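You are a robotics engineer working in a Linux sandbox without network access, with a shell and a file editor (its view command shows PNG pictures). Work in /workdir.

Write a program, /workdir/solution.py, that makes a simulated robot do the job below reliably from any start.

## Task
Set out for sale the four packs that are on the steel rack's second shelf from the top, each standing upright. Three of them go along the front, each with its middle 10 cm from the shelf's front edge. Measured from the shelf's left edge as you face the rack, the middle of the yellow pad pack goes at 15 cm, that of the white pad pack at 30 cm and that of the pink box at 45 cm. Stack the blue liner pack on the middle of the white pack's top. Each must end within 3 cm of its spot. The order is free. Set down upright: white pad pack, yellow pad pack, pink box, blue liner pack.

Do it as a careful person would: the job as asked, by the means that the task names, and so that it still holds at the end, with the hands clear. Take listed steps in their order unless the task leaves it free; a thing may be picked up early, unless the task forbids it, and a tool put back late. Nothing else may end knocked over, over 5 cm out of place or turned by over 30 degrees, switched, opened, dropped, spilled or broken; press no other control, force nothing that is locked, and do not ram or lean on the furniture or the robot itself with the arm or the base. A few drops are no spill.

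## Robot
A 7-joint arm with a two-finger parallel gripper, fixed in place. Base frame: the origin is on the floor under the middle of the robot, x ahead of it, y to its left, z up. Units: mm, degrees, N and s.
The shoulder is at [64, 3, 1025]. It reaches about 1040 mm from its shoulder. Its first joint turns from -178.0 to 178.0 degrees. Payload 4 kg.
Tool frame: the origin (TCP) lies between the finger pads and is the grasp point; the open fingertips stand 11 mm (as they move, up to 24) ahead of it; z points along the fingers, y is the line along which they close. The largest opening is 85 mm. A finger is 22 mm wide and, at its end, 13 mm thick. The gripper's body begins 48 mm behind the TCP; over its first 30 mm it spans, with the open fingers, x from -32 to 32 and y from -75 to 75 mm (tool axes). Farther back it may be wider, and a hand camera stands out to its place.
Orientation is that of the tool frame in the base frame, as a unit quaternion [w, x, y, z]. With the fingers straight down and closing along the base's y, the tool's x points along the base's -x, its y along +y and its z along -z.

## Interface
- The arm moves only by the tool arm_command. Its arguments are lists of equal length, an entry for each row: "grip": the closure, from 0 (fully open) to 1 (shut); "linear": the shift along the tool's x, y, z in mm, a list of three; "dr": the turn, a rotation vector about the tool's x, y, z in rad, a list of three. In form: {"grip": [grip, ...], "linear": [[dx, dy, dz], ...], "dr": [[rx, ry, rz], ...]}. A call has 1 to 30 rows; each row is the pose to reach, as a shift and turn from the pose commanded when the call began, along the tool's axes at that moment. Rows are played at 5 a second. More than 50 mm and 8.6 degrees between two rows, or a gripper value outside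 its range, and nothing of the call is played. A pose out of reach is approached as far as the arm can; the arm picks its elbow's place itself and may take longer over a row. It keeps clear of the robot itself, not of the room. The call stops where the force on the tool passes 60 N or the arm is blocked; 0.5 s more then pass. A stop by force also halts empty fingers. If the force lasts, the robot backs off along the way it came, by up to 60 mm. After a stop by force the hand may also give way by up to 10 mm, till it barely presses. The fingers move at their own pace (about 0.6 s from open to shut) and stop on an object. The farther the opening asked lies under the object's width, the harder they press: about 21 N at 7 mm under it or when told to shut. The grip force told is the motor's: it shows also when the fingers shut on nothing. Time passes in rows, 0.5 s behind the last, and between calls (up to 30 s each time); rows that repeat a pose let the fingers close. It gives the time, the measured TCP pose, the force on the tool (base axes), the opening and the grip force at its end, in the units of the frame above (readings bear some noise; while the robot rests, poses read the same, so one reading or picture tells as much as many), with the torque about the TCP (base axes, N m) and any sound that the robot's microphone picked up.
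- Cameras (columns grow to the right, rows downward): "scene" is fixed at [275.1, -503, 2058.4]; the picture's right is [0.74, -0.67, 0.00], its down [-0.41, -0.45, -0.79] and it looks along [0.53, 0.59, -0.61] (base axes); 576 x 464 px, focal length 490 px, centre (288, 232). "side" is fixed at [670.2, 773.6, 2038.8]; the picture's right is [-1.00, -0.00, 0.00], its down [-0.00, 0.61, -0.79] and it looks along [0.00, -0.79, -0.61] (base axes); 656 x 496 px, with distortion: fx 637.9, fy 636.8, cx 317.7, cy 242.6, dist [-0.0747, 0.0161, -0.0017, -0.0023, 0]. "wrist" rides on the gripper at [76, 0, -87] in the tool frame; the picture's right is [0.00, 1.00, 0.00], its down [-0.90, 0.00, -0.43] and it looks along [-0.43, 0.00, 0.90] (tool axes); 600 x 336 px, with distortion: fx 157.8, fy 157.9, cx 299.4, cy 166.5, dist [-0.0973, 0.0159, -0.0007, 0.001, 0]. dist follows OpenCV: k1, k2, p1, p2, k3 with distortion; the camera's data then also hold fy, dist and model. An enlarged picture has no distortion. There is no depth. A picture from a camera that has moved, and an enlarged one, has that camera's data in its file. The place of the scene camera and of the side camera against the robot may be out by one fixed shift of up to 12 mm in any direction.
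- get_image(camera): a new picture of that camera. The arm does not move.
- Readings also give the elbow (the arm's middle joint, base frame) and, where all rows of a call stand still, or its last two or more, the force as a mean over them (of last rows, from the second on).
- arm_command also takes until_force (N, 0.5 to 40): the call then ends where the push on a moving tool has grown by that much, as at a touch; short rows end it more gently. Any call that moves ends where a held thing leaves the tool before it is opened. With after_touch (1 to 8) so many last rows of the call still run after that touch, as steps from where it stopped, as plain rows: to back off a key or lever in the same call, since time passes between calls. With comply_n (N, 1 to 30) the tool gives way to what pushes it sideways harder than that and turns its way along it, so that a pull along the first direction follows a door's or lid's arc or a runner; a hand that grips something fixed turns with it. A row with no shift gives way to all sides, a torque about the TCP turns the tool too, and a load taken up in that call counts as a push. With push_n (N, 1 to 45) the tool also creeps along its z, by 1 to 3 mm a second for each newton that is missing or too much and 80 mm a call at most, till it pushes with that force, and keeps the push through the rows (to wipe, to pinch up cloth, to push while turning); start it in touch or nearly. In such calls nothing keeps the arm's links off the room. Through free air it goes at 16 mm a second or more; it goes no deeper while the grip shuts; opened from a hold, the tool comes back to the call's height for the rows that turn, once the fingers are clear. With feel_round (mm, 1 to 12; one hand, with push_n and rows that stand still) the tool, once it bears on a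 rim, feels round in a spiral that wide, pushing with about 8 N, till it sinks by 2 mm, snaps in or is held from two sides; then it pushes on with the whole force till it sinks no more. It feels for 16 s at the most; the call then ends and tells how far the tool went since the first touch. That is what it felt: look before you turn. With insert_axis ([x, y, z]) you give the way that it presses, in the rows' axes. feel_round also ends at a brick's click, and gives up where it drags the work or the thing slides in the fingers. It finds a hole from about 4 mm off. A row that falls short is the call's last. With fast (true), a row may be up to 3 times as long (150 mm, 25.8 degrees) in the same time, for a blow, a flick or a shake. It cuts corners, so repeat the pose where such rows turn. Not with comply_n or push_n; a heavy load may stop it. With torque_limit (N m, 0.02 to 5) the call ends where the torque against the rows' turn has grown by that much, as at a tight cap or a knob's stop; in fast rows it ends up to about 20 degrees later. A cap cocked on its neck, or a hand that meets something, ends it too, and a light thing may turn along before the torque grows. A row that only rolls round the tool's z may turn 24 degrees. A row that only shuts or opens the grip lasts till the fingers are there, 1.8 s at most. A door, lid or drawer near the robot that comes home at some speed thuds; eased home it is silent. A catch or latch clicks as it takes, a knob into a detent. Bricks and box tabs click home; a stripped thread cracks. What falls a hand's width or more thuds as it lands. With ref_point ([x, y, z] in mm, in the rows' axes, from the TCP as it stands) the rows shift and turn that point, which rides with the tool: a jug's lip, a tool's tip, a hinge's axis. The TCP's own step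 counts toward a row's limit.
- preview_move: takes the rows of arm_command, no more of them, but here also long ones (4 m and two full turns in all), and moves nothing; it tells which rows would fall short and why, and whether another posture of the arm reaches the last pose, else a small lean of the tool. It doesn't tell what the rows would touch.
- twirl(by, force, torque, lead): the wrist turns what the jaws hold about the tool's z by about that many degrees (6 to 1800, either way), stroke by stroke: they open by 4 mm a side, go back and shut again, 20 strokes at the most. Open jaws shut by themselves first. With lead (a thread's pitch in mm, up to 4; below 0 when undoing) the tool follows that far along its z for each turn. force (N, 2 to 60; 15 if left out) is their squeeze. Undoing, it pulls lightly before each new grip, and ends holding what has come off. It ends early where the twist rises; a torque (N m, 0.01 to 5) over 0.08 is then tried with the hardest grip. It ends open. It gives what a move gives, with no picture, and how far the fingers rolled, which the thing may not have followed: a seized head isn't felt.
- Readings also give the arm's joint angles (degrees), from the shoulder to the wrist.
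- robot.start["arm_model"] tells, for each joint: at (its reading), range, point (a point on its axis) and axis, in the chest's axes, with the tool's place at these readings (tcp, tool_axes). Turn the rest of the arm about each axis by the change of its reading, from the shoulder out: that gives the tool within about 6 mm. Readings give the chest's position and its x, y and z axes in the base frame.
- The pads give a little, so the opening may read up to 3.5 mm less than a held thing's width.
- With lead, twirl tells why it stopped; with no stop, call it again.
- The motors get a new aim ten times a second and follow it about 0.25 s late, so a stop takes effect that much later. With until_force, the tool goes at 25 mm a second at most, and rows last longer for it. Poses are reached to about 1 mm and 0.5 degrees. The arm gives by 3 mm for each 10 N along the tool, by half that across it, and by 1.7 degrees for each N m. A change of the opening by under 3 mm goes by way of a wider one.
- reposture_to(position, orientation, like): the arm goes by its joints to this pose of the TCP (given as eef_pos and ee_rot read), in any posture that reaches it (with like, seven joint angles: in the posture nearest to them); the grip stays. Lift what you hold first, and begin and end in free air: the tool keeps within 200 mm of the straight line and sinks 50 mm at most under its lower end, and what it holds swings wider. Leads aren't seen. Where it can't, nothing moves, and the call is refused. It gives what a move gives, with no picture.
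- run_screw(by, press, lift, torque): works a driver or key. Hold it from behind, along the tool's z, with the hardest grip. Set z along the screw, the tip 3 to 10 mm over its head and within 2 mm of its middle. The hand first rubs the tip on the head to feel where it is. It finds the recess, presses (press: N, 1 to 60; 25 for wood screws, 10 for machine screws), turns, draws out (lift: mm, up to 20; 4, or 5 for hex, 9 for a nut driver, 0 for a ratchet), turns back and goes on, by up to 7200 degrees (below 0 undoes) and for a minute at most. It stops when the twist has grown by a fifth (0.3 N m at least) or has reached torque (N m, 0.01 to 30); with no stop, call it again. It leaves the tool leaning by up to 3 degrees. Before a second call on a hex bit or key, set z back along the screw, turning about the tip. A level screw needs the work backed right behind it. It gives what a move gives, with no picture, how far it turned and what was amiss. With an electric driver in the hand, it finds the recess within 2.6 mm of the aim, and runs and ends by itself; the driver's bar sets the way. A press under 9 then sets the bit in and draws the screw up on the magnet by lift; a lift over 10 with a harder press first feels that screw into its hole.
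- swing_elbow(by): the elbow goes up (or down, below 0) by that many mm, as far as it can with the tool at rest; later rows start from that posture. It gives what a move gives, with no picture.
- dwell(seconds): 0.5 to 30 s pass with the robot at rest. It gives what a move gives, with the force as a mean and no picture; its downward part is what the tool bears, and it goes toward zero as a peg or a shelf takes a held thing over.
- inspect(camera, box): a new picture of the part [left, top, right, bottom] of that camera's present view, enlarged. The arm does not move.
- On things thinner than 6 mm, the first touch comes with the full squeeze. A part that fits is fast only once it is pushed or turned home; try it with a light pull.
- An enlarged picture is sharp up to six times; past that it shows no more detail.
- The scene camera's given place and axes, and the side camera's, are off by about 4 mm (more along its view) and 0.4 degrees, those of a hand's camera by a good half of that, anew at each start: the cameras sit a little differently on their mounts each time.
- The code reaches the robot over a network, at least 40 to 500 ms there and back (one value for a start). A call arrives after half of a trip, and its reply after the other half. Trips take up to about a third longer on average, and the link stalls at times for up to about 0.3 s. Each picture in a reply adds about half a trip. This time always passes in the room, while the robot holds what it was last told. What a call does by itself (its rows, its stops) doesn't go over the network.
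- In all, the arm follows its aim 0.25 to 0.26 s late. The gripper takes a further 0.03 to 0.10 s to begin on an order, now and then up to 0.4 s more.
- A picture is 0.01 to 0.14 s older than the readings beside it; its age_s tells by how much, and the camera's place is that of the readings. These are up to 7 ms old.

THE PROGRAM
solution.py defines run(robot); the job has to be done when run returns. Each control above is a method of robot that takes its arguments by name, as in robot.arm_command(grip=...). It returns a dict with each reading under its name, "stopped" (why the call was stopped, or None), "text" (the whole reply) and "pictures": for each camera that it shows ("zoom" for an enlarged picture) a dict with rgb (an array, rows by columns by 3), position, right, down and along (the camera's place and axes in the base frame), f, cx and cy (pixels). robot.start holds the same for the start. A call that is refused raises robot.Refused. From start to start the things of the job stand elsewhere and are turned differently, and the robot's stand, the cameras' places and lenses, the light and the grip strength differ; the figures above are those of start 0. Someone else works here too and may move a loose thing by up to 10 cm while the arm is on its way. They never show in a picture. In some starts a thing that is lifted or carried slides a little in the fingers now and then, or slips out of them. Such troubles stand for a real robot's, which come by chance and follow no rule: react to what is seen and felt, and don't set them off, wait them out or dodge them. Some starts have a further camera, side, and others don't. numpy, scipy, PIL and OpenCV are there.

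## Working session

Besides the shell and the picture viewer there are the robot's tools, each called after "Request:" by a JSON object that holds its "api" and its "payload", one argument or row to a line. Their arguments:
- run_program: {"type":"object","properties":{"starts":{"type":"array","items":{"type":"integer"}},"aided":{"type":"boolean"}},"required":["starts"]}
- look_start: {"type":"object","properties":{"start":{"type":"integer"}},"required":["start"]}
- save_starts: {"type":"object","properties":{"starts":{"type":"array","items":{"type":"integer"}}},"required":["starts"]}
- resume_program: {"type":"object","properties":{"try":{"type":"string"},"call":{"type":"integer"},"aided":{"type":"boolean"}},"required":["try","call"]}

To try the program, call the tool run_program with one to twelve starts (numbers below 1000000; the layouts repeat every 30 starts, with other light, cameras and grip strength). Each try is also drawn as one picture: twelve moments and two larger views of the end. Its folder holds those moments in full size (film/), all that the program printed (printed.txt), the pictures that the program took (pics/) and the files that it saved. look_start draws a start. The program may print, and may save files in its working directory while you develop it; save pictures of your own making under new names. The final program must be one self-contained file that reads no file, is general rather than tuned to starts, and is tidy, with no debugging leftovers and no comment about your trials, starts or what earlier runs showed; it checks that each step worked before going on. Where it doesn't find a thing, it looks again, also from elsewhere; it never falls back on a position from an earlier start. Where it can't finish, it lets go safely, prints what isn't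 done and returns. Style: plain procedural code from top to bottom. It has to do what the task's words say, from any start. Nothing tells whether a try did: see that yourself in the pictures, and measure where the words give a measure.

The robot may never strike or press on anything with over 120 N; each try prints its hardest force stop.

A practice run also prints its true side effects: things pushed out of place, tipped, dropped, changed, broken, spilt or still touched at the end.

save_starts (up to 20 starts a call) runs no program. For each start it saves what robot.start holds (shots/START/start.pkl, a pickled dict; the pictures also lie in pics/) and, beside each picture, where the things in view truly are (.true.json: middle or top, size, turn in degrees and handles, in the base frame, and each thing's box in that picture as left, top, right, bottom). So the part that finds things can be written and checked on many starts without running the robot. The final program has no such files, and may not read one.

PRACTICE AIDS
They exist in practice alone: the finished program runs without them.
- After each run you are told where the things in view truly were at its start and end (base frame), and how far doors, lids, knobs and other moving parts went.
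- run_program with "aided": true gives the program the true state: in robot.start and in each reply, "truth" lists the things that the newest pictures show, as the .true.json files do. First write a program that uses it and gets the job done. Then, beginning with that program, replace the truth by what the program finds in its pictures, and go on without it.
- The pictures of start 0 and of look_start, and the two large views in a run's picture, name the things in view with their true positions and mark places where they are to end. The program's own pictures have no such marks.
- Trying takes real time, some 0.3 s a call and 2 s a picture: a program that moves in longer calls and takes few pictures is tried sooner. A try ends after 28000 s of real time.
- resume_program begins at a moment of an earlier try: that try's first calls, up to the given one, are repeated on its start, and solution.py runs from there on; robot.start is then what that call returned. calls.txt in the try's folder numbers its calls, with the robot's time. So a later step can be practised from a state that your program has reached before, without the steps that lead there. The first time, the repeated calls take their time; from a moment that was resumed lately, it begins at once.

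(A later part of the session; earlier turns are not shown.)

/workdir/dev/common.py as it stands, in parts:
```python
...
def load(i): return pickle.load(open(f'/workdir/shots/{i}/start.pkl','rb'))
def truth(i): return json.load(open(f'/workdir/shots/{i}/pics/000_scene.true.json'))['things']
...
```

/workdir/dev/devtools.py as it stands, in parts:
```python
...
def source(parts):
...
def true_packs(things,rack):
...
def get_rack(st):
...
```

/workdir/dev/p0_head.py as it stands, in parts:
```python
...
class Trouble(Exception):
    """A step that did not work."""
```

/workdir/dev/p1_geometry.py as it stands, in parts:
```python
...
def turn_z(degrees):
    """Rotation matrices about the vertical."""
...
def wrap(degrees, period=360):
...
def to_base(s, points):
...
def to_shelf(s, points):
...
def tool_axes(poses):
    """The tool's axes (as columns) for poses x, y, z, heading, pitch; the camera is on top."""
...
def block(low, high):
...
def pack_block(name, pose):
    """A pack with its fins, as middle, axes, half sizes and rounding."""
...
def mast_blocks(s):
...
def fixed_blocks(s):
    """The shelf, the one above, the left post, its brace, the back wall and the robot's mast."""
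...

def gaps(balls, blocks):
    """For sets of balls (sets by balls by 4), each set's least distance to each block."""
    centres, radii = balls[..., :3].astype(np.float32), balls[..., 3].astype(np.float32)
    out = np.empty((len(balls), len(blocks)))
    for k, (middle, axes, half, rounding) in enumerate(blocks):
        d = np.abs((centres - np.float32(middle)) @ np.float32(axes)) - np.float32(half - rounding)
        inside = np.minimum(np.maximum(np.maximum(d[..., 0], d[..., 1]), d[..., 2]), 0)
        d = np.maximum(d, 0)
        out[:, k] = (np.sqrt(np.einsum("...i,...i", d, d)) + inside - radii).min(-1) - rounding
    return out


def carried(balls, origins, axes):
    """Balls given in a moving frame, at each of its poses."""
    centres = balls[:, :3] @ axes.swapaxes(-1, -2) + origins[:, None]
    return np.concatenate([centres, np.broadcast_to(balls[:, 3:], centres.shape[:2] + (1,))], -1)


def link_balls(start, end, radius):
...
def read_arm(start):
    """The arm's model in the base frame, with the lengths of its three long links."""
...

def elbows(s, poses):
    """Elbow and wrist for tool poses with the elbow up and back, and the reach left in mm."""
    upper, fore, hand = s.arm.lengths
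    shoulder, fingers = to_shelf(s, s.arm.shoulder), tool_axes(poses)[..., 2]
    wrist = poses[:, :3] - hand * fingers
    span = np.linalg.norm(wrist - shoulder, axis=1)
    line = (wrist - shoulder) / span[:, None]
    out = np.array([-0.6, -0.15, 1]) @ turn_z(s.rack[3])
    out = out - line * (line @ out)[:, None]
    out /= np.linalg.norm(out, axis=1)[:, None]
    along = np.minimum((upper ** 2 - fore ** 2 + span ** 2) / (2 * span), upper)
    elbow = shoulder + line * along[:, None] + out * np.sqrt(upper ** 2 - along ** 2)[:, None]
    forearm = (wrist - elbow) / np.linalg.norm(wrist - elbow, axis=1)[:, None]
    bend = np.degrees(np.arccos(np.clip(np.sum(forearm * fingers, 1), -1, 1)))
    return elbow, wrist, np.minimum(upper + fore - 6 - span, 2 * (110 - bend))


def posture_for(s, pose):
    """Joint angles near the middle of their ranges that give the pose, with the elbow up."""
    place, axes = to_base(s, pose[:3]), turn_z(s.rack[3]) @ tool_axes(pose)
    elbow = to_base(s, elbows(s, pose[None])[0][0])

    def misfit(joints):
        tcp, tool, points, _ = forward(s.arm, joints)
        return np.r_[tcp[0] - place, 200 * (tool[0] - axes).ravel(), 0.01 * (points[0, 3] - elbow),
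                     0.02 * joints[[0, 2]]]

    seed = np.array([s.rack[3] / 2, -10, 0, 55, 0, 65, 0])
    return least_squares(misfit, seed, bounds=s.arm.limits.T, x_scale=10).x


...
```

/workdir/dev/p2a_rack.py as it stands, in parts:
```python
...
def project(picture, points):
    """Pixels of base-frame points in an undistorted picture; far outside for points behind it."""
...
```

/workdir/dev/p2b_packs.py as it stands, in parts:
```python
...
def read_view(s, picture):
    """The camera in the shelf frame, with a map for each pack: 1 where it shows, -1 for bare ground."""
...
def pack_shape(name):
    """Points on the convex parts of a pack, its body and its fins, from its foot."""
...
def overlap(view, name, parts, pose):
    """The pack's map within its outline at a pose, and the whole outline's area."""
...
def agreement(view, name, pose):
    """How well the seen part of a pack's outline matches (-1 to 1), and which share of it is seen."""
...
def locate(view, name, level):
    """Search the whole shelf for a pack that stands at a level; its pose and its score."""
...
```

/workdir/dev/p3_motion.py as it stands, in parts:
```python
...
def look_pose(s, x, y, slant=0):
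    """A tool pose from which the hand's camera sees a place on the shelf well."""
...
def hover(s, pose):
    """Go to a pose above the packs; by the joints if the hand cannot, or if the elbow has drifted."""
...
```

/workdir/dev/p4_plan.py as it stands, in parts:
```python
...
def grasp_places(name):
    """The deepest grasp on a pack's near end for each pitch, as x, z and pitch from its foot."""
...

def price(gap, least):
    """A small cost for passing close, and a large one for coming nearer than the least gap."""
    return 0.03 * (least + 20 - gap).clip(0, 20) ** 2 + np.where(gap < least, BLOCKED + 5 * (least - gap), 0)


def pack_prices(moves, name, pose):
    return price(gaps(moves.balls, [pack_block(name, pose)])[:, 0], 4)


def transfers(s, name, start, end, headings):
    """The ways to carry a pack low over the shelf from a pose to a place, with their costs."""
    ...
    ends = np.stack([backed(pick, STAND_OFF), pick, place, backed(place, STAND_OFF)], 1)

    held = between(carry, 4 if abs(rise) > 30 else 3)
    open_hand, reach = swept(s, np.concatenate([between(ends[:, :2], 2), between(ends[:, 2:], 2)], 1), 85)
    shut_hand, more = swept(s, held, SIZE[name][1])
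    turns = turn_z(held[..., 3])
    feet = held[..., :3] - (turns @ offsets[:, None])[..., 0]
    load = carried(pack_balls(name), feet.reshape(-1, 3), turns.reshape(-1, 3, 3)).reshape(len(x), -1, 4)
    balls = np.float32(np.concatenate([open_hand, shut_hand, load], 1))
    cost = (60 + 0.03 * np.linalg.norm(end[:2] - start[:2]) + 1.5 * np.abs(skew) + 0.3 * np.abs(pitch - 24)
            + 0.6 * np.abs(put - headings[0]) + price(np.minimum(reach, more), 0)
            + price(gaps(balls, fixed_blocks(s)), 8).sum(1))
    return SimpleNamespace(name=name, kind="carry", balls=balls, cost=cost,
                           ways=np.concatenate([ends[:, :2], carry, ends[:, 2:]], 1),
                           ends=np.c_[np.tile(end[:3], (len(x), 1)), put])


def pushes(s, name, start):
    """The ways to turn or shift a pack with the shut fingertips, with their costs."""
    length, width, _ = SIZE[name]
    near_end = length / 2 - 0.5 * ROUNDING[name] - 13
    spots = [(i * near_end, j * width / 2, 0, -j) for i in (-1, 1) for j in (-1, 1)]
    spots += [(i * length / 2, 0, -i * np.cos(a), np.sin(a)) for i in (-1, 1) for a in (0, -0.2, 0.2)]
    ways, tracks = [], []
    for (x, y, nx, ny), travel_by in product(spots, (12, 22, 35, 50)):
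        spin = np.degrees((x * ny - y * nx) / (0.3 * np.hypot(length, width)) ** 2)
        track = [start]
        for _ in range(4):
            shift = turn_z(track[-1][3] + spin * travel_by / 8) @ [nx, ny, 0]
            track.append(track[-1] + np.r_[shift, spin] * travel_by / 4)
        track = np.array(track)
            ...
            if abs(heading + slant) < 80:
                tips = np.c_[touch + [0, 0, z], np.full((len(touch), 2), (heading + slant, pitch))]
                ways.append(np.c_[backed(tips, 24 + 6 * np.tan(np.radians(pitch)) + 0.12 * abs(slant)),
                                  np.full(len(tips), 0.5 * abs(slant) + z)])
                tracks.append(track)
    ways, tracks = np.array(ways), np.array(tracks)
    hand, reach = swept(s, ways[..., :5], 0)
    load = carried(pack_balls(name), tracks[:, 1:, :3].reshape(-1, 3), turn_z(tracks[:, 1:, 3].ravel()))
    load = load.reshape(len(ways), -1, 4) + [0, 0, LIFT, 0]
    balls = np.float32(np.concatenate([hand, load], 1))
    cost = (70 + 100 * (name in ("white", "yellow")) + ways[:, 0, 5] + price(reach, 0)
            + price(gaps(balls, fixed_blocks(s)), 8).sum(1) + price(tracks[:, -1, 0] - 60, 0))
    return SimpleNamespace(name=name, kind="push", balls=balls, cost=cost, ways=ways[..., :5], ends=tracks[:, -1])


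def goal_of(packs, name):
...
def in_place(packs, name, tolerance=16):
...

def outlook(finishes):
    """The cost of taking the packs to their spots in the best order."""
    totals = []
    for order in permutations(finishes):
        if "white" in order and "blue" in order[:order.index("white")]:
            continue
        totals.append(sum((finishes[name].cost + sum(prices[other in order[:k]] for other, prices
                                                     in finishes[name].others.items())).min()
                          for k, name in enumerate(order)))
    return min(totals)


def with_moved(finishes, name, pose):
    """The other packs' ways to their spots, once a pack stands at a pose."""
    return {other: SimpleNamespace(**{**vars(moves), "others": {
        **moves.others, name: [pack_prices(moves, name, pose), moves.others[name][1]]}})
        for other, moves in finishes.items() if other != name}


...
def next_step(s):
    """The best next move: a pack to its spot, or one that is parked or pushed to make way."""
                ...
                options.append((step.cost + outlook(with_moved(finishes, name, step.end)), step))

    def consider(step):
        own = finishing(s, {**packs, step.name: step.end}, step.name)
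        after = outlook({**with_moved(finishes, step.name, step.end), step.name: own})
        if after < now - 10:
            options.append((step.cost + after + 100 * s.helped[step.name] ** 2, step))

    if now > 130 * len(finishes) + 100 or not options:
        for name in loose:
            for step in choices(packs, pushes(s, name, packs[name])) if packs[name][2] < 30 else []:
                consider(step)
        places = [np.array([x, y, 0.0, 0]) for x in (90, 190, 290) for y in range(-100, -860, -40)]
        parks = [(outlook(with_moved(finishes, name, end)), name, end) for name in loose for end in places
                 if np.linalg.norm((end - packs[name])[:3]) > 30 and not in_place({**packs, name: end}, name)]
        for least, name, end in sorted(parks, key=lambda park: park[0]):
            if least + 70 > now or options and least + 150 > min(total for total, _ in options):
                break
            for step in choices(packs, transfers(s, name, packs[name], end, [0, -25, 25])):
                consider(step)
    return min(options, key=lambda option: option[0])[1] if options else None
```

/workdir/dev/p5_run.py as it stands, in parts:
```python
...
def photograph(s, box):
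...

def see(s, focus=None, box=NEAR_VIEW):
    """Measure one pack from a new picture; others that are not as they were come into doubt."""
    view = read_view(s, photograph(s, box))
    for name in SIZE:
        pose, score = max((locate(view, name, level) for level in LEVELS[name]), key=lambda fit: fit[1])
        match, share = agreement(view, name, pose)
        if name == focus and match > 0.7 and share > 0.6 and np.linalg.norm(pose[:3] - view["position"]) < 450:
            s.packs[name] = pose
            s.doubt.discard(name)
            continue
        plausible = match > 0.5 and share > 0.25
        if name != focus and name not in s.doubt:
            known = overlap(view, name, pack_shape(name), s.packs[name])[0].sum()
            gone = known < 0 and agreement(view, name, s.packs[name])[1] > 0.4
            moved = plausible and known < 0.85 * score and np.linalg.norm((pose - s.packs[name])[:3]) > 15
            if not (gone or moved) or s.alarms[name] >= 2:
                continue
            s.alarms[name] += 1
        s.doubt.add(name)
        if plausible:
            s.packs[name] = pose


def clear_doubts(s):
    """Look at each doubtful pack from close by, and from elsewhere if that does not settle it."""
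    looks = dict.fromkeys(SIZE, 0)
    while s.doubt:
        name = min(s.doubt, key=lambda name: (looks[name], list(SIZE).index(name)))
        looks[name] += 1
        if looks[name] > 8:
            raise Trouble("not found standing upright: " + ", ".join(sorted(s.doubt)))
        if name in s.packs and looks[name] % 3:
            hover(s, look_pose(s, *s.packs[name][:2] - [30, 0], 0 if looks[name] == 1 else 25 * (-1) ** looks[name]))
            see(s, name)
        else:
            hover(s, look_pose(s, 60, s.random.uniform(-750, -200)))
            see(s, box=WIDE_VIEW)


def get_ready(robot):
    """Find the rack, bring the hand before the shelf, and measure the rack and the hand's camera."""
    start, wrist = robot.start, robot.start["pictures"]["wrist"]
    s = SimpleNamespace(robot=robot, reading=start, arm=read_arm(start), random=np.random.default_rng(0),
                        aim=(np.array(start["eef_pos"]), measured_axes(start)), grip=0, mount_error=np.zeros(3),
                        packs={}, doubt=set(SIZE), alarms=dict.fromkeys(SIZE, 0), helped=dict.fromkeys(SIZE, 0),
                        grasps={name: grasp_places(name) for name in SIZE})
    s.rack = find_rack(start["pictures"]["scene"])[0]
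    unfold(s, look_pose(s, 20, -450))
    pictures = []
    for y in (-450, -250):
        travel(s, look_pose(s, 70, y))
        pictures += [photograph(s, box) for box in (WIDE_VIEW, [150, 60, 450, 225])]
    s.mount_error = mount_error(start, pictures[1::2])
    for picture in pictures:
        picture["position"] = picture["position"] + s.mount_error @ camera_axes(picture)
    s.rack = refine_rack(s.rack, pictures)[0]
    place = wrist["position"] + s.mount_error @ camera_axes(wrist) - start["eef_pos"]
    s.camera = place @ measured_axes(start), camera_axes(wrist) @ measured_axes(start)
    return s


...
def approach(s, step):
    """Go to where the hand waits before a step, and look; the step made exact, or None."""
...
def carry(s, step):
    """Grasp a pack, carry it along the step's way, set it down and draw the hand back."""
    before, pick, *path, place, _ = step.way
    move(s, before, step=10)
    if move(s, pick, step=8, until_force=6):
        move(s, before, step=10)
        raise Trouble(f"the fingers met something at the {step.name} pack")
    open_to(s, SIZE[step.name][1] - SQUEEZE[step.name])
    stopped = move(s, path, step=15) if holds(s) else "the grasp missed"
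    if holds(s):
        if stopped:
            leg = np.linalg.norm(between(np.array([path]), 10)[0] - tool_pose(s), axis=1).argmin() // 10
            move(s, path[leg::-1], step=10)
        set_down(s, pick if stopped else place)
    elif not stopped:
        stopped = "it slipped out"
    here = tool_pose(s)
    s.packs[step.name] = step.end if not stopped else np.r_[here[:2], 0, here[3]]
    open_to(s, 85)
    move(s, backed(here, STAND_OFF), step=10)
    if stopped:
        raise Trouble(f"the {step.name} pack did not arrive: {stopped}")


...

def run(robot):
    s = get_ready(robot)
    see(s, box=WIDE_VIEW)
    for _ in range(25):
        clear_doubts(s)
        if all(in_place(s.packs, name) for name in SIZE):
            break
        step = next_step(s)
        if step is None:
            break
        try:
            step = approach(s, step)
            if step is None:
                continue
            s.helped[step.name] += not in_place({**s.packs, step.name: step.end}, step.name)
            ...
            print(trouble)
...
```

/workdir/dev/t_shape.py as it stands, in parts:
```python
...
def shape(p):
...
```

```bash
cd /workdir; cat > dev/t_post.py <<'E'
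import sys; sys.path.insert(0,'/workdir/dev')
from devtools import *
from common import load,truth
exec(source(['p0_head','p1_geometry','p4_plan']))
np.set_printoptions(precision=0,suppress=True,linewidth=190)
G={n:grasp_places(n) for n in SIZE}
for a in sys.argv[1:]:
    i,name=a.split(':'); i=int(i)
    st=load(i); tr=truth(i); rack=get_rack(dict(truth=tr)); P={k:v[:4].copy() for k,v in true_packs(tr,rack).items()}
    P['white'][0]-=6
    s=SimpleNamespace(rack=rack,arm=read_arm(st),packs=P,grasps=G)
    goal=goal_of(P,name); m=transfers(s,name,P[name],goal,[0]); k=m.cost.argmin()
    print(i,P[name],'direct',round(m.cost[k]),m.ways[k][1],gaps(m.balls[k:k+1],fixed_blocks(s))[0])
    m=pushes(s,name,P[name]); out=[]
    for end in np.unique(m.ends,axis=0):
        w=np.flatnonzero(np.all(m.ends==end,1)); k=w[m.cost[w].argmin()]
        t=transfers(s,name,end,goal,[0]); j=t.cost.argmin()
        out.append((m.cost[k]+t.cost[j],f"   {end} push {m.cost[k]:.0f} {m.ways[k][1]} {gaps(m.balls[k:k+1],fixed_blocks(s))[0]} then {t.cost[j]:.0f} {t.ways[j][1]} {gaps(t.balls[j:j+1],fixed_blocks(s))[0]}"))
    for c,o in sorted(out)[:4]: print(o)
E
python dev/t_post.py 14:white 19:white 1:white 11:white 7:white 5:blue 12:blue 18:blue 6:blue; ls runs/007_start14 runs/007_start14/pics
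```

```text
14 [169. -50.   0.   0.] direct 1245 [132. -50.  57.   0.  15.] [ 16. 248. -27.  18. 273.  15. -25.]
   [219. -52.   0.  19.] push 671 [ 77. -63.  43.  28.  30.] [ 16. 217.  27.   1. 220.  33.  11.] then 592 [187. -63.  61.  14.   8.] [ 13. 257.  16.   9. 219.  16.  -7.]
   [204. -50.   0.   0.] push 229 [ 78. -63.  43.  30.  30.] [ 16. 222.  32.  18. 238.  36.  10.] then 1110 [170. -50.  61.   5.   8.] [ 13. 257. -14.   9. 237.  14.  -7.]
   [191. -53.   0.   8.] push 233 [ 76. -60.  43.  23.  30.] [ 16. 235.  20.  12. 249.  28.  12.] then 1129 [154. -58.  57.   8.  15.] [ 16. 247.  -3.  12. 249.  14. -25.]
   [191. -50.   0.   0.] push 229 [ 78. -63.  43.  30.  30.] [ 16. 228.  32.  18. 251.  36.  10.] then 1156 [157. -50.  61.   0.   8.] [ 13. 257. -25.  13. 251.  13.  -7.]
19 [109. -70.   0.   0.] direct 550 [ 71. -70.  57.   5.  22.] [ 16. 237.  -4.  29. 332.  82.  38.]
   [159. -72.   0.  19.] push 210 [ 17. -69.  41.  -2.  30.] [ 16. 262.  17.  21. 280. 109.  82.] then 74 [123. -84.  57.  19.  22.] [ 16. 231.  26.  21. 280.  82.  38.]
   [144. -73.   0.  13.] push 209 [ 16. -74.  42.  10.  30.] [ 16. 263.  37.  28. 295.  83.  50.] then 77 [107. -82.  57.  13.  22.] [ 16. 231.  15.  28. 295.  82.  38.]
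   [131. -73.   0.   8.] push 209 [ 16. -73.  42.   8.  30.] [ 16. 266.  33.  32. 309.  86.  55.] then 89 [ 93. -78.  57.  13.  22.] [ 16. 233.  11.  24. 309.  82.  38.]
   [121. -72.   0.   4.] push 209 [ 16. -73.  42.   6.  30.] [ 16. 267.  30.  35. 320.  88.  58.] then 509 [ 83. -75.  57.   9.  22.] [ 16. 234.   4.  27. 319.  82.  38.]
1 [143. -75.   0.   0.] direct 510 [106. -75.  57.   5.  15.] [ 16. 250.   5.  34. 298.  74.  37.]
   [178. -78.   0.  13.] push 209 [ 50. -79.  42.  10.  30.] [ 16. 251.  26.  33. 261. 113.  76.] then 74 [142. -86.  57.  13.  15.] [ 16. 247.  28.  33. 261.  74.  37.]
   [193. -77.   0.  19.] push 209 [ 50. -81.  42.  13.  30.] [ 16. 241.  30.  26. 246. 111.  72.] then 74 [158. -89.  57.  19.  15.] [ 16. 247.  41.  26. 246.  74.  37.]
   [165. -78.   0.   8.] push 210 [ 50. -78.  42.   8.  30.] [ 16. 260.  22.  37. 275. 116.  80.] then 77 [128. -83.  57.   8.  15.] [ 16. 248.  17.  37. 275.  74.  37.]
   [155. -77.   0.   4.] push 211 [ 50. -78.  42.   6.  30.] [ 16. 262.  19.  40. 286. 119.  85.] then 85 [117. -80.  57.   9.  22.] [ 16. 231.  15.  32. 285.  82.  38.]
11 [141. -81.   0.   0.] direct 90 [103. -81.  57.   5.  22.] [ 16. 232.   9.  40. 300.  82.  38.]
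   [176. -84.   0.  13.] push 209 [ 48. -85.  42.  10.  30.] [ 16. 252.  32.  39. 263. 109.  71.] then 73 [139. -93.  57.  13.  22.] [ 16. 231.  33.  39. 263.  82.  38.]
   [163. -84.   0.   8.] push 209 [ 48. -84.  42.   8.  30.] [ 16. 261.  28.  43. 277. 112.  75.] then 73 [125. -89.  57.   8.  22.] [ 16. 231.  23.  43. 277.  82.  38.]
   [191. -83.   0.  19.] push 209 [ 48. -87.  42.  13.  30.] [ 16. 242.  37.  32. 248. 108.  67.] then 74 [156. -95.  57.  19.  15.] [ 16. 247.  47.  32. 248.  75.  37.]
   [153. -83.   0.   4.] push 209 [ 48. -84.  42.   6.  30.] [ 16. 262.  26.  46. 288. 114.  79.] then 79 [115. -86.  57.   4.  22.] [ 16. 231.  14.  46. 288.  82.  38.]
7 [ 105. -133.    0.    0.] direct 621 [  71. -133.   61.    5.    8.] [ 16. 257.  60.  93. 336.  18. -17.]
   [ 155. -135.    0.   19.] push 216 [  13. -146.   43.   28.   30.] [ 16. 247. 104.  84. 284.  82.  27.] then 70 [ 119. -147.   57.   19.   22.] [ 16. 231.  86.  84. 284.  83.  32.]
   [ 100. -112.    0.   28.] push 222 [ 145. -193.   43.   74.   30.] [ 16. 197.  86.  54. 308. 260. 203.] then 71 [  66. -130.   57.   28.   22.] [ 16. 235.  77.  54. 338.  90.  44.]
   [ 140. -136.    0.   13.] push 220 [  13. -144.   43.   25.   30.] [ 16. 260. 102.  91. 299.  76.  17.] then 77 [ 101. -145.   57.   13.   40.] [ 16. 163.  76.  91. 299.  74.  19.]
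   [ 103. -121.    0.   16.] push 216 [ 142. -192.   43.   68.   30.] [ 16. 197.  96.  74. 324. 237. 179.] then 81 [  67. -131.   57.   21.   22.] [ 16. 236.  71.  66. 337.  75.  18.]
5 [ 234. -536.    0.   64.] direct 1078 [ 226. -553.   49.   54.   30.] [ 16. 129. 223. 227. 229.  78.  20.]
   [ 281. -529.    0.  134.] push 101 [ 171. -555.   41.    9.   30.] [ 16. 199. 488. 474. 182. 194. 167.] then 77 [ 267. -515.   49.  -46.   30.] [ 16. 129. 221. 225. 182.  78.  20.]
   [ 256. -562.    0.   15.] push 101 [ 207. -477.   41.  -51.   30.] [ 16. 199. 202. 206. 201. 147.  88.] then 78 [ 237. -567.   49.   15.   30.] [ 16. 129. 223. 227. 201.  78.  20.]
   [ 257. -577.    0.   -6.] push 109 [ 204. -477.   42.  -46.   30.] [ 16. 198. 216. 221. 201. 135.  78.] then 78 [ 238. -575.   49.   -6.   30.] [ 16. 129. 223. 227. 201.  78.  20.]
   [ 268. -537.    0.  113.] push 101 [ 171. -551.   41.   -1.   30.] [ 16. 201. 474. 478. 205. 168. 145.] then 88 [ 262. -522.   49.  -67.   15.] [ 13. 163. 139. 131. 201.  68.  10.]
12 [ 253. -546.    0.  -68.] direct 1037 [ 246. -529.   49.  -58.   22.] [ 16. 150. 173. 177. 212. 127.  70.]
   [ 270. -533.    0.  -37.] push 143 [ 210. -589.   51.    7.   16.] [ 16. 259. 514. 482. 189. 313. 264.] then 95 [ 259. -524.   61.  -27.    8.] [ 13. 162. 223. 227. 186.  83.  38.]
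   [ 272. -592.    0.  -45.] push 135 [ 211. -481.   51.  -38.   16.] [ 16. 257. 214. 227. 190. 276. 227.] then 104 [ 262. -582.   61.  -35.    8.] [ 13. 162. 223. 227. 185.  83.  38.]
   [ 263. -540.    0.  -51.] push 132 [ 210. -586.   51.    0.   16.] [ 16. 263. 517. 484. 201. 289. 236.] then 556 [ 255. -529.   61.  -41.    8.] [ 13. 162. 223. 227. 196.  83.  38.]
   [ 276. -521.    0.  -19.] push 712 [ 211. -593.   51.   17.   16.] [ 16. 257. 512. 481. 180. 358. 316.] then 80 [ 263. -517.   61.  -19.    8.] [ 13. 162. 223. 227. 180.  83.  38.]
18 [ 258. -515.    0.   73.] direct 2120 [ 254. -528.   61.   63.    8.] [-46. 162. 223. 227. 210. 128. 110.]
   [ 292. -511.    0.  122.] push 110 [ 197. -533.   42.   -7.   30.] [ 16. 198. 381. 422. 176. 236. 201.] then 74 [ 282. -495.   49.  -58.   22.] [ 16. 150. 144. 143. 176. 126. 104.]
   [ 287. -552.    0.    3.] push 109 [ 220. -462.   42.  -37.   30.] [ 16. 198. 236. 243. 171. 177. 127.] then 79 [ 271. -553.   49.    3.   15.] [ 13. 163. 223. 227. 171. 128. 108.]
   [ 303. -500.    0.  143.] push 118 [ 195. -531.   43.  -12.   30.] [ 16. 197. 358. 395. 157. 224. 189.] then 73 [ 288. -490.   49.  -37.   22.] [ 16. 150. 220. 225. 157. 126. 104.]
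   [ 280. -516.    0.  104.] push 103 [ 198. -536.   41.   -2.   30.] [ 16. 200. 400. 447. 199. 256. 220.] then 93 [ 276. -500.   49.  -66.   15.] [ 13. 163. 119. 110. 188. 128. 108.]
6 [ 240. -509.    0.   79.] direct 1795 [ 236. -528.   49.   69.   30.] [ 16. 129. 223. 227. 222. 183. 123.]
   [ 273. -543.    0.    9.] push 135 [ 191. -465.   51.  -16.   16.] [ 16. 257. 331. 343. 185. 198. 138.] then 81 [ 259. -545.   61.    9.    8.] [ 13. 162. 223. 227. 185.  83.  38.]
   [ 283. -490.    0.  149.] push 133 [ 178. -531.   51.   -6.   16.] [ 16. 258. 439. 442. 175. 218. 161.] then 89 [ 271. -483.   61.  -31.    8.] [ 13. 162. 223. 227. 175.  83.  38.]
   [ 268. -529.    0.   30.] push 125 [ 193. -464.   51.  -21.   16.] [ 16. 258. 294. 305. 190. 202. 141.] then 527 [ 256. -536.   61.   20.    8.] [ 13. 162. 223. 227. 188.  83.  38.]
   [ 273. -501.    0.  128.] push 125 [ 180. -533.   51.   -1.   16.] [ 16. 261. 464. 445. 192. 228. 172.] then 631 [ 264. -490.   61.  -42.    8.] [ 10. 162. 181. 200. 186.  83.  38.]
runs/007_start14:
calls.txt
film
film.png
log.pkl
pics
printed.txt
solution.py

runs/007_start14/pics:
000_scene.json
000_scene.png
000_wrist.json
000_wrist.png
007_zoom.json
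007_zoom.png
008_zoom.json
008_zoom.png
011_zoom.json
011_zoom.png
012_zoom.json
012_zoom.png
015_zoom.json
015_zoom.png
016_zoom.json
016_zoom.png
018_zoom.json
018_zoom.png
019_zoom.json
019_zoom.png
```

```bash
cd /workdir; python - <<'E'
exec(open('/dev/stdin').read()) if False else None
open('dev/ed.py','w').write('''def sub(f,a,b,cnt=1):
    f=f'/workdir/dev/{f}.py'; t=open(f).read(); assert a in t,(f,a); open(f,'w').write(t.replace(a,b,cnt))
def cut(f,start,end,new):
    f=f'/workdir/dev/{f}.py'; t=open(f).read(); i=t.index(start); j=t.index(end,i) if end else len(t); open(f,'w').write(t[:i]+new+t[j:])
''')
import sys; sys.path.insert(0,'dev')
from ed import *
cut('p1_geometry','def gaps(','def carried(','''def gaps(balls, blocks):
    """For sets of balls (sets by balls by 4), each set's least distance to each block."""
    columns = np.ascontiguousarray(balls.T, np.float32).reshape(4, -1)
    out = np.empty((len(balls), len(blocks)))
    for k, (middle, axes, half, rounding) in enumerate(blocks):
        d = np.abs(np.float32(axes.T) @ columns[:3] - np.float32(middle @ axes)[:, None])
        d -= np.float32(half - rounding)[:, None]
        inside = np.minimum(d.max(0), 0)
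        distance = np.sqrt(np.square(np.maximum(d, 0)).sum(0)) + inside - columns[3]
        out[:, k] = distance.reshape(-1, len(balls)).min(0) - rounding
    return out


''')
cut('p1_geometry','def elbows(','def posture_for(','''def elbows(s, poses):
    """Elbow and wrist for tool poses, and the reach left. The elbow is up, and clear of the mast."""
    upper, fore, hand = s.arm.lengths
    shoulder, fingers = to_shelf(s, s.arm.shoulder), tool_axes(poses)[..., 2]
    wrist = poses[:, :3] - hand * fingers
    span = np.linalg.norm(wrist - shoulder, axis=1)
    line = (wrist - shoulder) / span[:, None]
    along = np.minimum((upper ** 2 - fore ** 2 + span ** 2) / (2 * span), upper)[:, None]
    leans = np.array([0.15, 0.35, 0.6, 1])
    out = (np.c_[-0.6 + 0 * leans, -leans, 1 + 0 * leans] @ turn_z(s.rack[3]))[:, None]
    out = out - line * np.sum(line * out, -1, keepdims=True)
    out /= np.linalg.norm(out, axis=-1, keepdims=True)
    elbow = shoulder + line * along + out * np.sqrt(upper ** 2 - along ** 2)
    gap = gaps(link_balls(elbow, wrist, 50).reshape(-1, 7, 4), mast_blocks(s)).min(1).reshape(len(leans), -1)
    elbow = elbow[np.argmax(np.minimum(gap, 30) - 10 * leans[:, None], 0), np.arange(len(poses))]
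    bend = np.degrees(np.arccos(np.clip(np.sum((wrist - elbow) * fingers, 1) / fore, -1, 1)))
    return elbow, wrist, np.minimum(upper + fore - 6 - span, 2 * (110 - bend))


''')
sub('p4_plan','balls = np.float32(np.concatenate([open_hand, shut_hand, load], 1))','balls = np.asfortranarray(np.concatenate([open_hand, shut_hand, load], 1), np.float32)')
sub('p4_plan','balls = np.float32(np.concatenate([hand, load], 1))','balls = np.asfortranarray(np.concatenate([hand, load], 1), np.float32)')
cut('p4_plan','def price(','def pack_prices(','''def price(gap, least, blocked=3 * BLOCKED):
    """A small cost for passing close, and a large one for coming nearer than the least gap."""
    return 0.03 * (least + 20 - gap).clip(0, 20) ** 2 + np.where(gap < least, blocked + 5 * (least - gap), 0)


''')
sub('p4_plan','[pack_block(name, pose)])[:, 0], 4)','[pack_block(name, pose)])[:, 0], 4, BLOCKED)')
cut('p4_plan','def outlook(','def with_moved(','''def outlook(finishes):
    """The cost of taking the packs to their spots in the best order."""
    pushed = [name for name in finishes if finishes[name].kind == "push"]
    totals = []
    for order in permutations(finishes):
        if "white" in order and "blue" in order[:order.index("white")] and "blue" not in pushed:
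            continue
        total = 0
        for k, name in enumerate(order):
            total += (finishes[name].cost + sum(
                prices[other in order[:k]] for other, prices in finishes[name].others.items()
                if other not in pushed or other not in order[:k])).min()
        totals.append(total)
    return min(totals)


''')
sub('p4_plan','if after < now - 10:','if after < now - (150 if step.kind == "carry" else 30):')
sub('p4_plan','if least + 70 > now or','if least + 220 > now or')
sub('p4_plan','if now > 130 * len(finishes) + 100 or not options:','if now > 130 * len(finishes) + 100 or any(moves.kind == "push" for moves in finishes.values()):')
E
python - <<'E'
import sys; sys.path.insert(0,'/workdir/dev'); sys.argv=['x','0','14']
import cProfile,pstats
cProfile.run(open('/workdir/dev/t_plan.py').read(),'/tmp/prof'); pstats.Stats('/tmp/prof').sort_stats('cumtime').print_stats(16)
E
```

```text
0 8 p:carry[  90. -620.    0.](90,p8) w:carry[ 290. -300.    0.](75,p15) y(74,p22) w(73,p15) b(81,p15) p(70,p22)
14 73 y(77,p30) y:carry[ 190. -180.    0.](72,p30) p(74,p15) p:carry[  90. -660.    0.](71,p22) y(72,p30) y:carry[ 190. -180.    0.](72,p30) y(72,p30) y:carry[ 190. -180.    0.](72,p30) y(72,p30) y:carry[ 190. -180.    0.](72,p30) y(72,p30) p(71,p22) p:carry[  90. -660.    0.](71,p22) p(71,p22)
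Mon Dec 21 09:09:32 2026    /tmp/prof

         11432148 function calls (11412528 primitive calls) in 83.015 seconds

   Ordered by: cumulative time
   List reduced from 2489 to 16 due to restriction <16>

   ncalls  tottime  percall  cumtime  percall filename:lineno(function)
    520/1    0.025    0.000   83.041   83.041 {built-in method builtins.exec}
       20    0.167    0.008   81.944    4.097 <string>:444(next_step)
    29115   33.531    0.001   44.964    0.002 <string>:141(gaps)
     2310    1.671    0.001   38.841    0.017 <string>:315(transfers)
    21989    0.175    0.000   30.714    0.001 <string>:311(pack_prices)
     1008    0.021    0.000   28.558    0.028 <string>:455(consider)
     1073    0.080    0.000   28.229    0.026 <string>:395(finishing)
     4592    0.152    0.000   19.867    0.004 <string>:427(with_moved)
     4698    0.694    0.000   17.976    0.004 <string>:298(swept)
   243179   11.593    0.000   11.593    0.000 {method 'reduce' of 'numpy.ufunc' objects}
     4698    1.572    0.000   10.284    0.002 <string>:194(elbows)
       78    1.044    0.013   10.168    0.130 <string>:349(pushes)
    34894    1.316    0.000    5.998    0.000 <string>:71(tool_axes)
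     7126    5.276    0.001    5.614    0.001 <string>:154(carried)
   124351    0.161    0.000    5.394    0.000 {method 'min' of 'numpy.ndarray' objects}
```

```bash
cd /workdir; python dev/t_post.py 14:white 15:white 7:white; python - <<'E'
import sys; sys.path.insert(0,'/workdir/dev')
import pickle,cv2,numpy as np
from devtools import *
exec(source(['p0_head','p1_geometry','p2a_rack','p2b_packs']))
ims=[]
for r,k in (('007_start14',2),('007_start14',4),('007_start0',2),('007_start5',2)):
    D=pickle.load(open(f'runs/{r}/log.pkl','rb')); pic=D['log'][k]['pic']; s=SimpleNamespace(rack=D['rack'],arm=None)
    im=np.ascontiguousarray(pic['rgb'][...,::-1]); im=cv2.convertScaleAbs(im,alpha=1.6)
    for m,ax,h,_ in fixed_blocks(s)[2:4]:
        C=np.array(list(product((-1,1),repeat=3)))
        for a in C:
            for j in range(3):
                if a[j]<0:
                    b=a.copy(); b[j]=1
                    L=project(pic,to_base(s,m+np.linspace(a*h,b*h,80)@ax.T)); L=L[np.abs(L).max(1)<3000]
                    for p in L: cv2.circle(im,tuple(np.int32(p)),0,(0,0,255),-1)
    ims.append(cv2.resize(im[:,:im.shape[1]*6//10],(800,747)))
cv2.imwrite('pics/mont.png',np.vstack([np.hstack(ims[:2]),np.hstack(ims[2:])]))
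E
```

```text
14 [169. -50.   0.   0.] direct 1435 [131. -50.  57.   5.  22.] [ 16. 231. -18.   9. 272.  42.  17.]
   [219. -52.   0.  19.] push 1463 [ 77. -63.  43.  28.  30.] [ 16. 217.  27.   1. 220.  67.  29.] then 99 [183. -64.  57.  14.  22.] [ 16. 220.  17.   9. 219.  60.  17.]
   [191. -53.   0.   8.] push 226 [ 76. -60.  43.  23.  30.] [ 16. 235.  20.  12. 249.  55.  28.] then 1352 [153. -58.  57.   8.  22.] [ 16. 231.  -3.  12. 249.  47.  17.]
   [181. -52.   0.   4.] push 225 [ 76. -60.  43.  21.  30.] [ 16. 243.  17.  15. 260.  49.  28.] then 1402 [143. -55.  57.   4.  22.] [ 16. 231. -14.  15. 260.  47.  17.]
   [204. -50.   0.   0.] push 219 [ 78. -63.  43.  30.  30.] [ 16. 222.  32.  18. 238.  68.  32.] then 1419 [166. -50.  57.   5.  22.] [ 16. 229. -14.   9. 237.  60.  17.]
15 [ 153. -228.    0.    0.] direct 69 [ 115. -228.   57.    0.   30.] [ 16. 212. 151. 165. 289.  82.  28.]
   [ 165. -226.    0.   -4.] push 201 [  62. -232.   41.    9.   30.] [ 16. 260. 170. 193. 276. 100.  27.] then 69 [ 127. -223.   57.   -4.   30.] [ 16. 205. 138. 152. 276.  71.  28.]
   [ 165. -228.    0.    0.] push 201 [  61. -228.   41.    0.   30.] [ 16. 262. 164. 189. 277.  91.  26.] then 69 [ 127. -228.   57.    0.   30.] [ 16. 205. 151. 163. 277.  68.  26.]
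   [ 165. -230.    0.    4.] push 202 [  62. -224.   41.   -9.   30.] [ 16. 260. 146. 172. 276.  81.  25.] then 69 [ 127. -233.   57.    4.   30.] [ 16. 205. 161. 171. 276.  70.  28.]
   [ 175. -231.    0.    8.] push 201 [  61. -225.   41.   -7.   30.] [ 16. 254. 149. 176. 265.  84.  26.] then 69 [ 137. -236.   57.    8.   30.] [ 16. 199. 170. 175. 265.  73.  29.]
7 [ 105. -133.    0.    0.] direct 78 [  65. -133.   57.    0.   40.] [ 16. 189.  56.  87. 337.  83.  18.]
   [ 155. -133.    0.    0.] push 212 [  13. -140.   42.   15.   30.] [ 16. 261.  91. 101. 287.  95.  18.] then 71 [ 117. -133.   57.    0.   30.] [ 16. 210.  56.  79. 287.  82.  27.]
   [ 140. -133.    0.    0.] push 212 [  13. -140.   42.   15.   30.] [ 16. 263.  92. 101. 302. 102.  18.] then 74 [ 100. -133.   57.    0.   40.] [ 16. 167.  56.  76. 302.  80.  30.]
   [ 127. -133.    0.    0.] push 212 [  13. -140.   42.   15.   30.] [ 16. 265.  94. 101. 315. 102.  18.] then 74 [  87. -133.   57.    0.   40.] [ 16. 175.  56.  80. 315.  84.  28.]
   [ 140. -136.    0.   13.] push 216 [  13. -144.   43.   25.   30.] [ 16. 260. 102.  91. 299.  81.  31.] then 70 [ 103. -145.   57.   13.   22.] [ 16. 232.  77.  91. 299.  83.  31.]
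```

View /workdir/pics/mont.png

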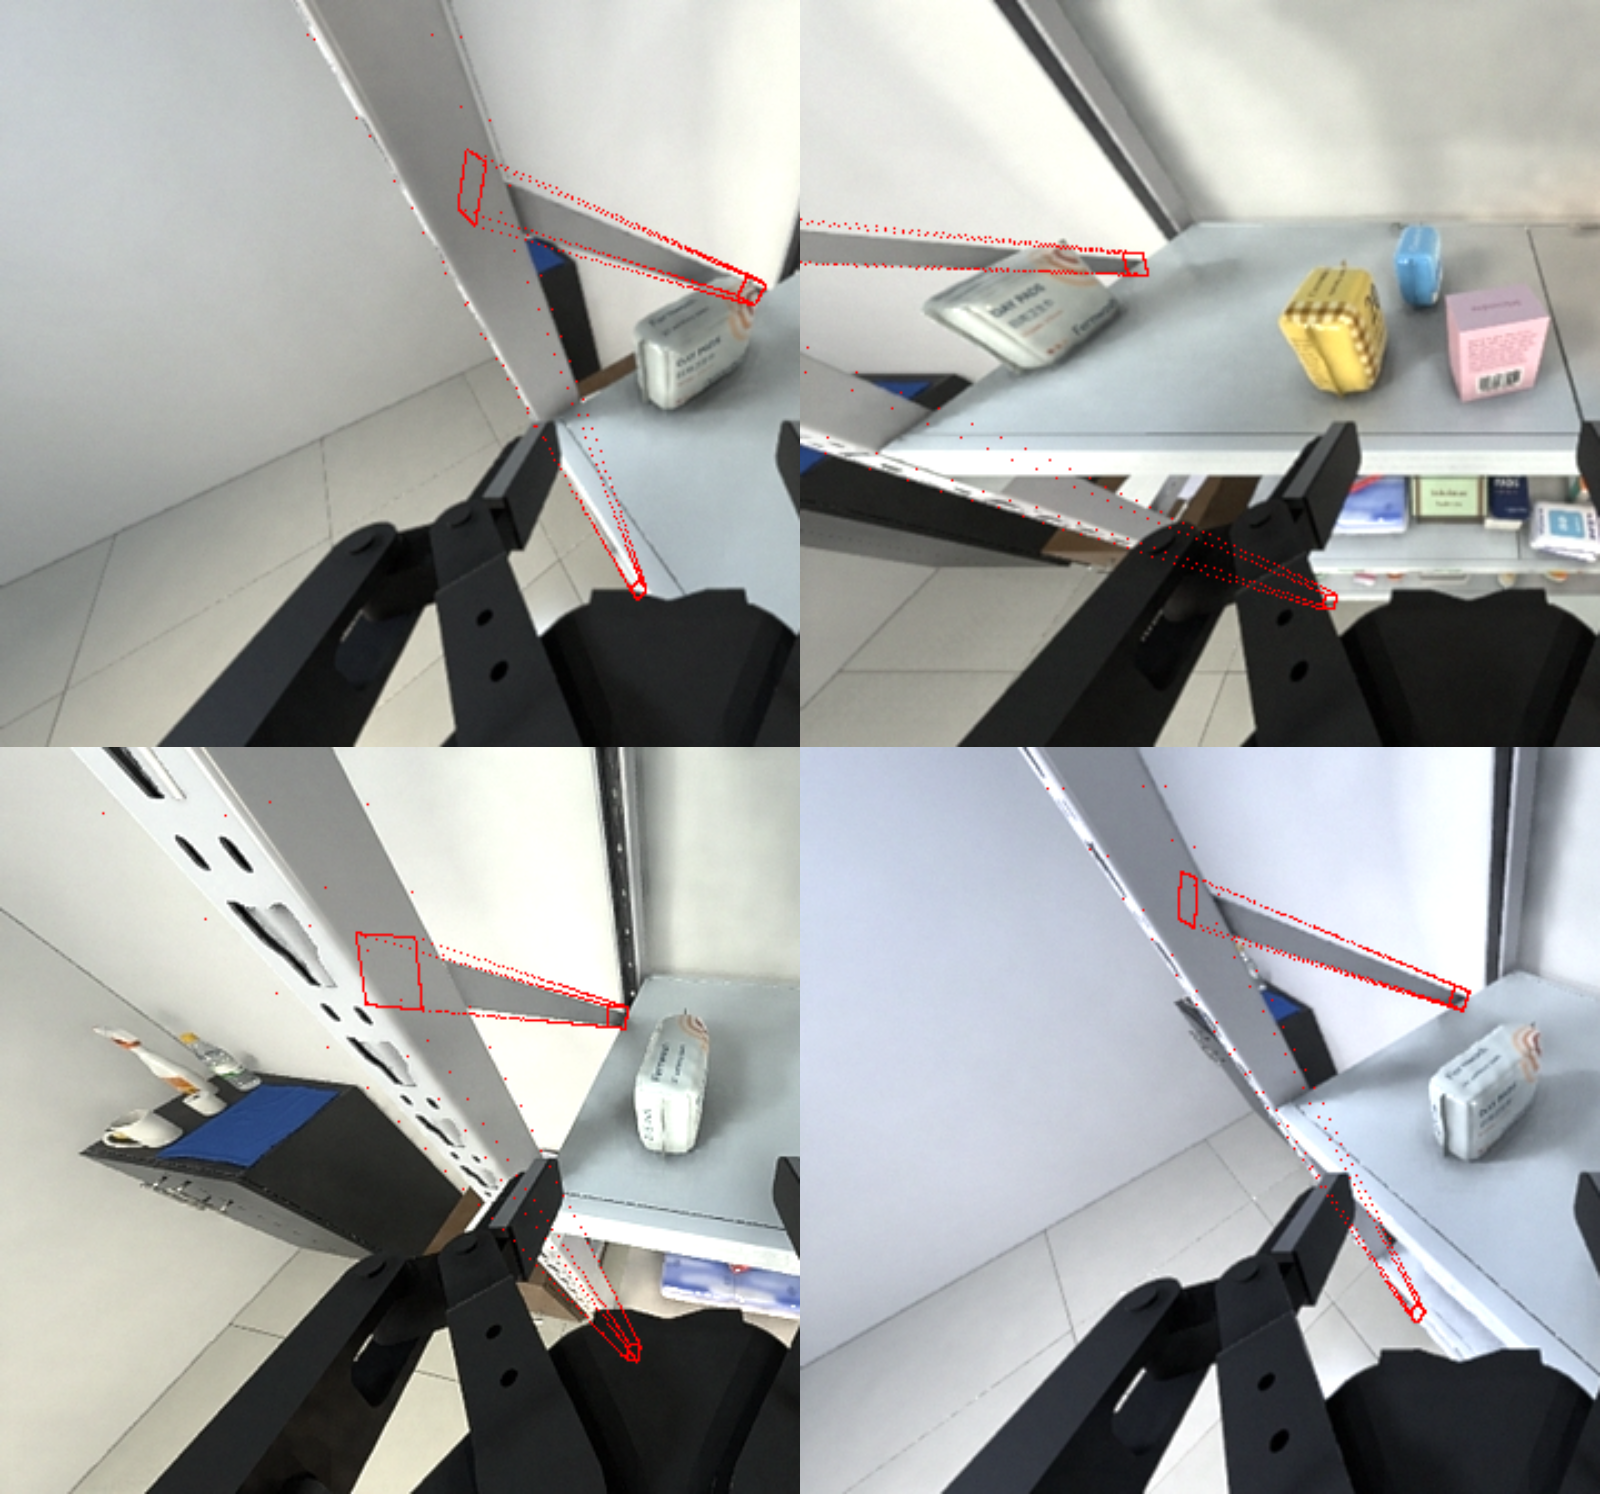

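```bash
cd /workdir; python - <<'E'
import sys; sys.path.insert(0,'dev')
from ed import *
sub('p4_plan','+ [0, 0, LIFT, 0]\n','+ [0, 0, LIFT, -6]\n')
sub('p4_plan','for a in (0, -0.2, 0.2)','for a in (0, -0.3, 0.3)')
cut('p5_run','def see(','def clear_doubts(','''def alike(pose, other):
    return np.linalg.norm((pose - other)[:3]) < 14 and abs(wrap(pose[3] - other[3], 180)) < 14


def has_moved(view, name, known, pose, score):
    """Whether a view speaks against a pack's known pose, and for the pose that fits it best."""
    match, share = agreement(view, name, known)
    if match < 0.3 and share > 0.4:
        return True
    match, share = agreement(view, name, pose)
    return (match > 0.8 and share > 0.65 and np.linalg.norm((pose - known)[:3]) > 15
            and overlap(view, name, pack_shape(name), known)[0].sum() < 0.85 * score)


def see(s, focus=None, box=NEAR_VIEW):
    """Measure one pack from a new picture; others that are not as they were come into doubt.

    A measurement counts once it is borne out by what was expected or by an earlier sighting."""
    view = read_view(s, photograph(s, box))
    for name in SIZE:
        pose, score = max((locate(view, name, level) for level in LEVELS[name]), key=lambda fit: fit[1])
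        match, share = agreement(view, name, pose)
        clear = match > 0.7 and share > 0.45 and np.linalg.norm(pose[:3] - view["position"]) < 480
        if name == focus and clear and any(alike(pose, earlier) for earlier in s.sightings[name]):
            expect(s, name, pose)
            s.doubt.discard(name)
            continue
        if name != focus and name not in s.doubt:
            if s.alarms[name] >= 2 or not has_moved(view, name, s.packs[name], pose, score):
                continue
            s.alarms[name] += 1
        s.doubt.add(name)
        if match > 0.5 and share > 0.4:
            s.packs[name] = pose
            s.sightings[name].append(pose)


def expect(s, name, pose):
    s.packs[name], s.sightings[name] = pose, [pose]


''')
sub('p5_run','packs={}, doubt=set(SIZE), alarms','packs={}, sightings={name: [] for name in SIZE}, doubt=set(SIZE),\n                        alarms')
sub('p5_run','s.packs[step.name] = step.end if not stopped else np.r_[here[:2], 0, here[3]]','expect(s, step.name, np.r_[here[:2], 0, here[3]] if stopped else step.end)')
sub('p5_run','    s.packs[step.name] = step.end\n','    expect(s, step.name, step.end)\n')
cut('p5_run','def run(',None,'''def undone(s):
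    return [name for name in SIZE if name in s.doubt or "white" in s.doubt and name == "blue"
            or not in_place(s.packs, name)]


def work(s):
    """Look, plan and move a pack, until a last look finds all four on their spots."""
    see(s, box=WIDE_VIEW)
    for _ in range(30):
        clear_doubts(s)
        if not undone(s):
            s.doubt = set(SIZE)
            clear_doubts(s)
            if not undone(s):
                return
        step = next_step(s)
        if step is None:
            raise Trouble("no clear move is left")
        try:
            step = approach(s, step)
            if step is None:
                continue
            s.helped[step.name] += not in_place({**s.packs, step.name: step.end}, step.name)
            (carry if step.kind == "carry" else push)(s, step)
        except Trouble as trouble:
            print(f"Trying again, as {trouble}.")
        s.alarms = dict.fromkeys(SIZE, 0)
        see(s, step.name)


def run(robot):
    s = get_ready(robot)
    try:
        work(s)
    except Trouble as trouble:
        print(f"Giving up, as {trouble}.")
    hover(s, look_pose(s, 20, -300))
    print("Not on its spot: " + ", ".join(undone(s)) if undone(s) else "All four packs are set out.")
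''')
E
(timeout 550 python dev/t_plan.py 14 6 15 16 17 0 1 2 3 4 > /tmp/a.txt 2>&1 & timeout 550 python dev/t_plan.py 19 12 18 13 7 5 8 9 10 11 > /tmp/b.txt 2>&1; wait); cat /tmp/a.txt /tmp/b.txt
```

```text
14 133 y(77,p30) y:carry[ 190. -180.    0.](72,p30) p(74,p15) p:carry[  90. -660.    0.](71,p22) p(71,p22) p:carry[  90. -660.    0.](71,p22) p(71,p22) p:carry[  90. -660.    0.](71,p22) p(71,p22) p:carry[  90. -660.    0.](71,p22) p(71,p22) y(72,p30) y:carry[ 190. -180.    0.](72,p30) y(72,p30)
6 89 w:carry[ 290. -300.    0.](74,p15) y(74,p22) w(73,p15) p(69,p22) p:carry[  90. -580.    0.](69,p22) p(69,p22) p:carry[  90. -580.    0.](69,p22) p(69,p22) p:carry[  90. -580.    0.](69,p22) p(69,p22) p:carry[  90. -580.    0.](69,p22) p(69,p22) p:carry[  90. -580.    0.](69,p22) p(69,p22)
15 4 w:carry[ 290. -300.    0.](70,p22) y(77,p30) w(72,p30) b(77,p22) p(70,p22)
16 14 w:carry[ 290. -300.    0.](71,p22) y(74,p22) w(71,p22) b(75,p22) p:push[ 151. -661.   -5.](121,p30) p(78,p8)
17 5 w:carry[ 290. -300.    0.](74,p15) y(74,p22) w(73,p15) b(102,p8) p(72,p15)
0 8 p:carry[  90. -620.    0.](90,p8) w:carry[ 290. -300.    0.](75,p15) y(74,p22) w(73,p15) b(81,p15) p(70,p22)
1 7 p:carry[  90. -660.    0.](67,p22) STUCK
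2 18 w:carry[ 290. -300.    0.](71,p22) y(76,p15) b:carry[ 190. -460.    0.](73,p15) w(71,p22) b(80,p8) p:push[ 116. -648.  111.](122,p22) p(88,p15)
3 6 w:carry[ 290. -300.    0.](73,p15) p:carry[  90. -620.    0.](68,p15) y(74,p22) w(73,p15) b(82,p8) p(70,p22)
4 8 w:carry[ 290. -300.    0.](76,p15) p:carry[  90. -660.    0.](77,p8) y(73,p22) w(73,p15) b(85,p8) p(73,p15)
19 7 STUCK
12 43 w:carry[ 290. -300.    0.](73,p15) y(75,p22) p:push[ 135. -581. -149.](99,p30) w(73,p15) p(76,p8) STUCK
18 26 w:carry[ 290. -300.    0.](71,p22) y(74,p22) w(71,p22) b:push[ 303. -500.  143.](124,p30) b(79,p30) p(81,p30)
13 24 w:carry[ 290. -300.    0.](74,p22) y(73,p22) p:carry[  90. -740.    0.](93,p15) w(71,p22) b(76,p22) p(74,p22)
7 22 w:carry[ 290. -300.    0.](83,p40) p:push[ 115. -651.   -3.](121,p30) b:push[ 255. -563.  -12.](133,p30) y(79,p40) w(71,p22) b(93,p22) p(71,p22)
5 36 w:carry[ 290. -300.    0.](71,p22) y(84,p40) w(72,p30) p(71,p22) STUCK
8 10 w:carry[ 290. -300.    0.](79,p22) p:carry[ 190. -780.    0.](71,p15) y(73,p22) w(71,p22) b(84,p8) p(77,p15)
9 18 w:carry[ 290. -300.    0.](72,p22) y(74,p22) p:carry[  90. -660.    0.](68,p22) w(71,p22) b(75,p22) p(71,p22)
10 7 w:carry[ 290. -300.    0.](73,p30) y(73,p22) w(71,p22) b(85,p22) p(71,p22)
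11 14 w:carry[ 290. -300.    0.](93,p15) y(74,p22) p:carry[  90. -660.    0.](68,p22) w(73,p15) b(80,p15) p(71,p22)
```

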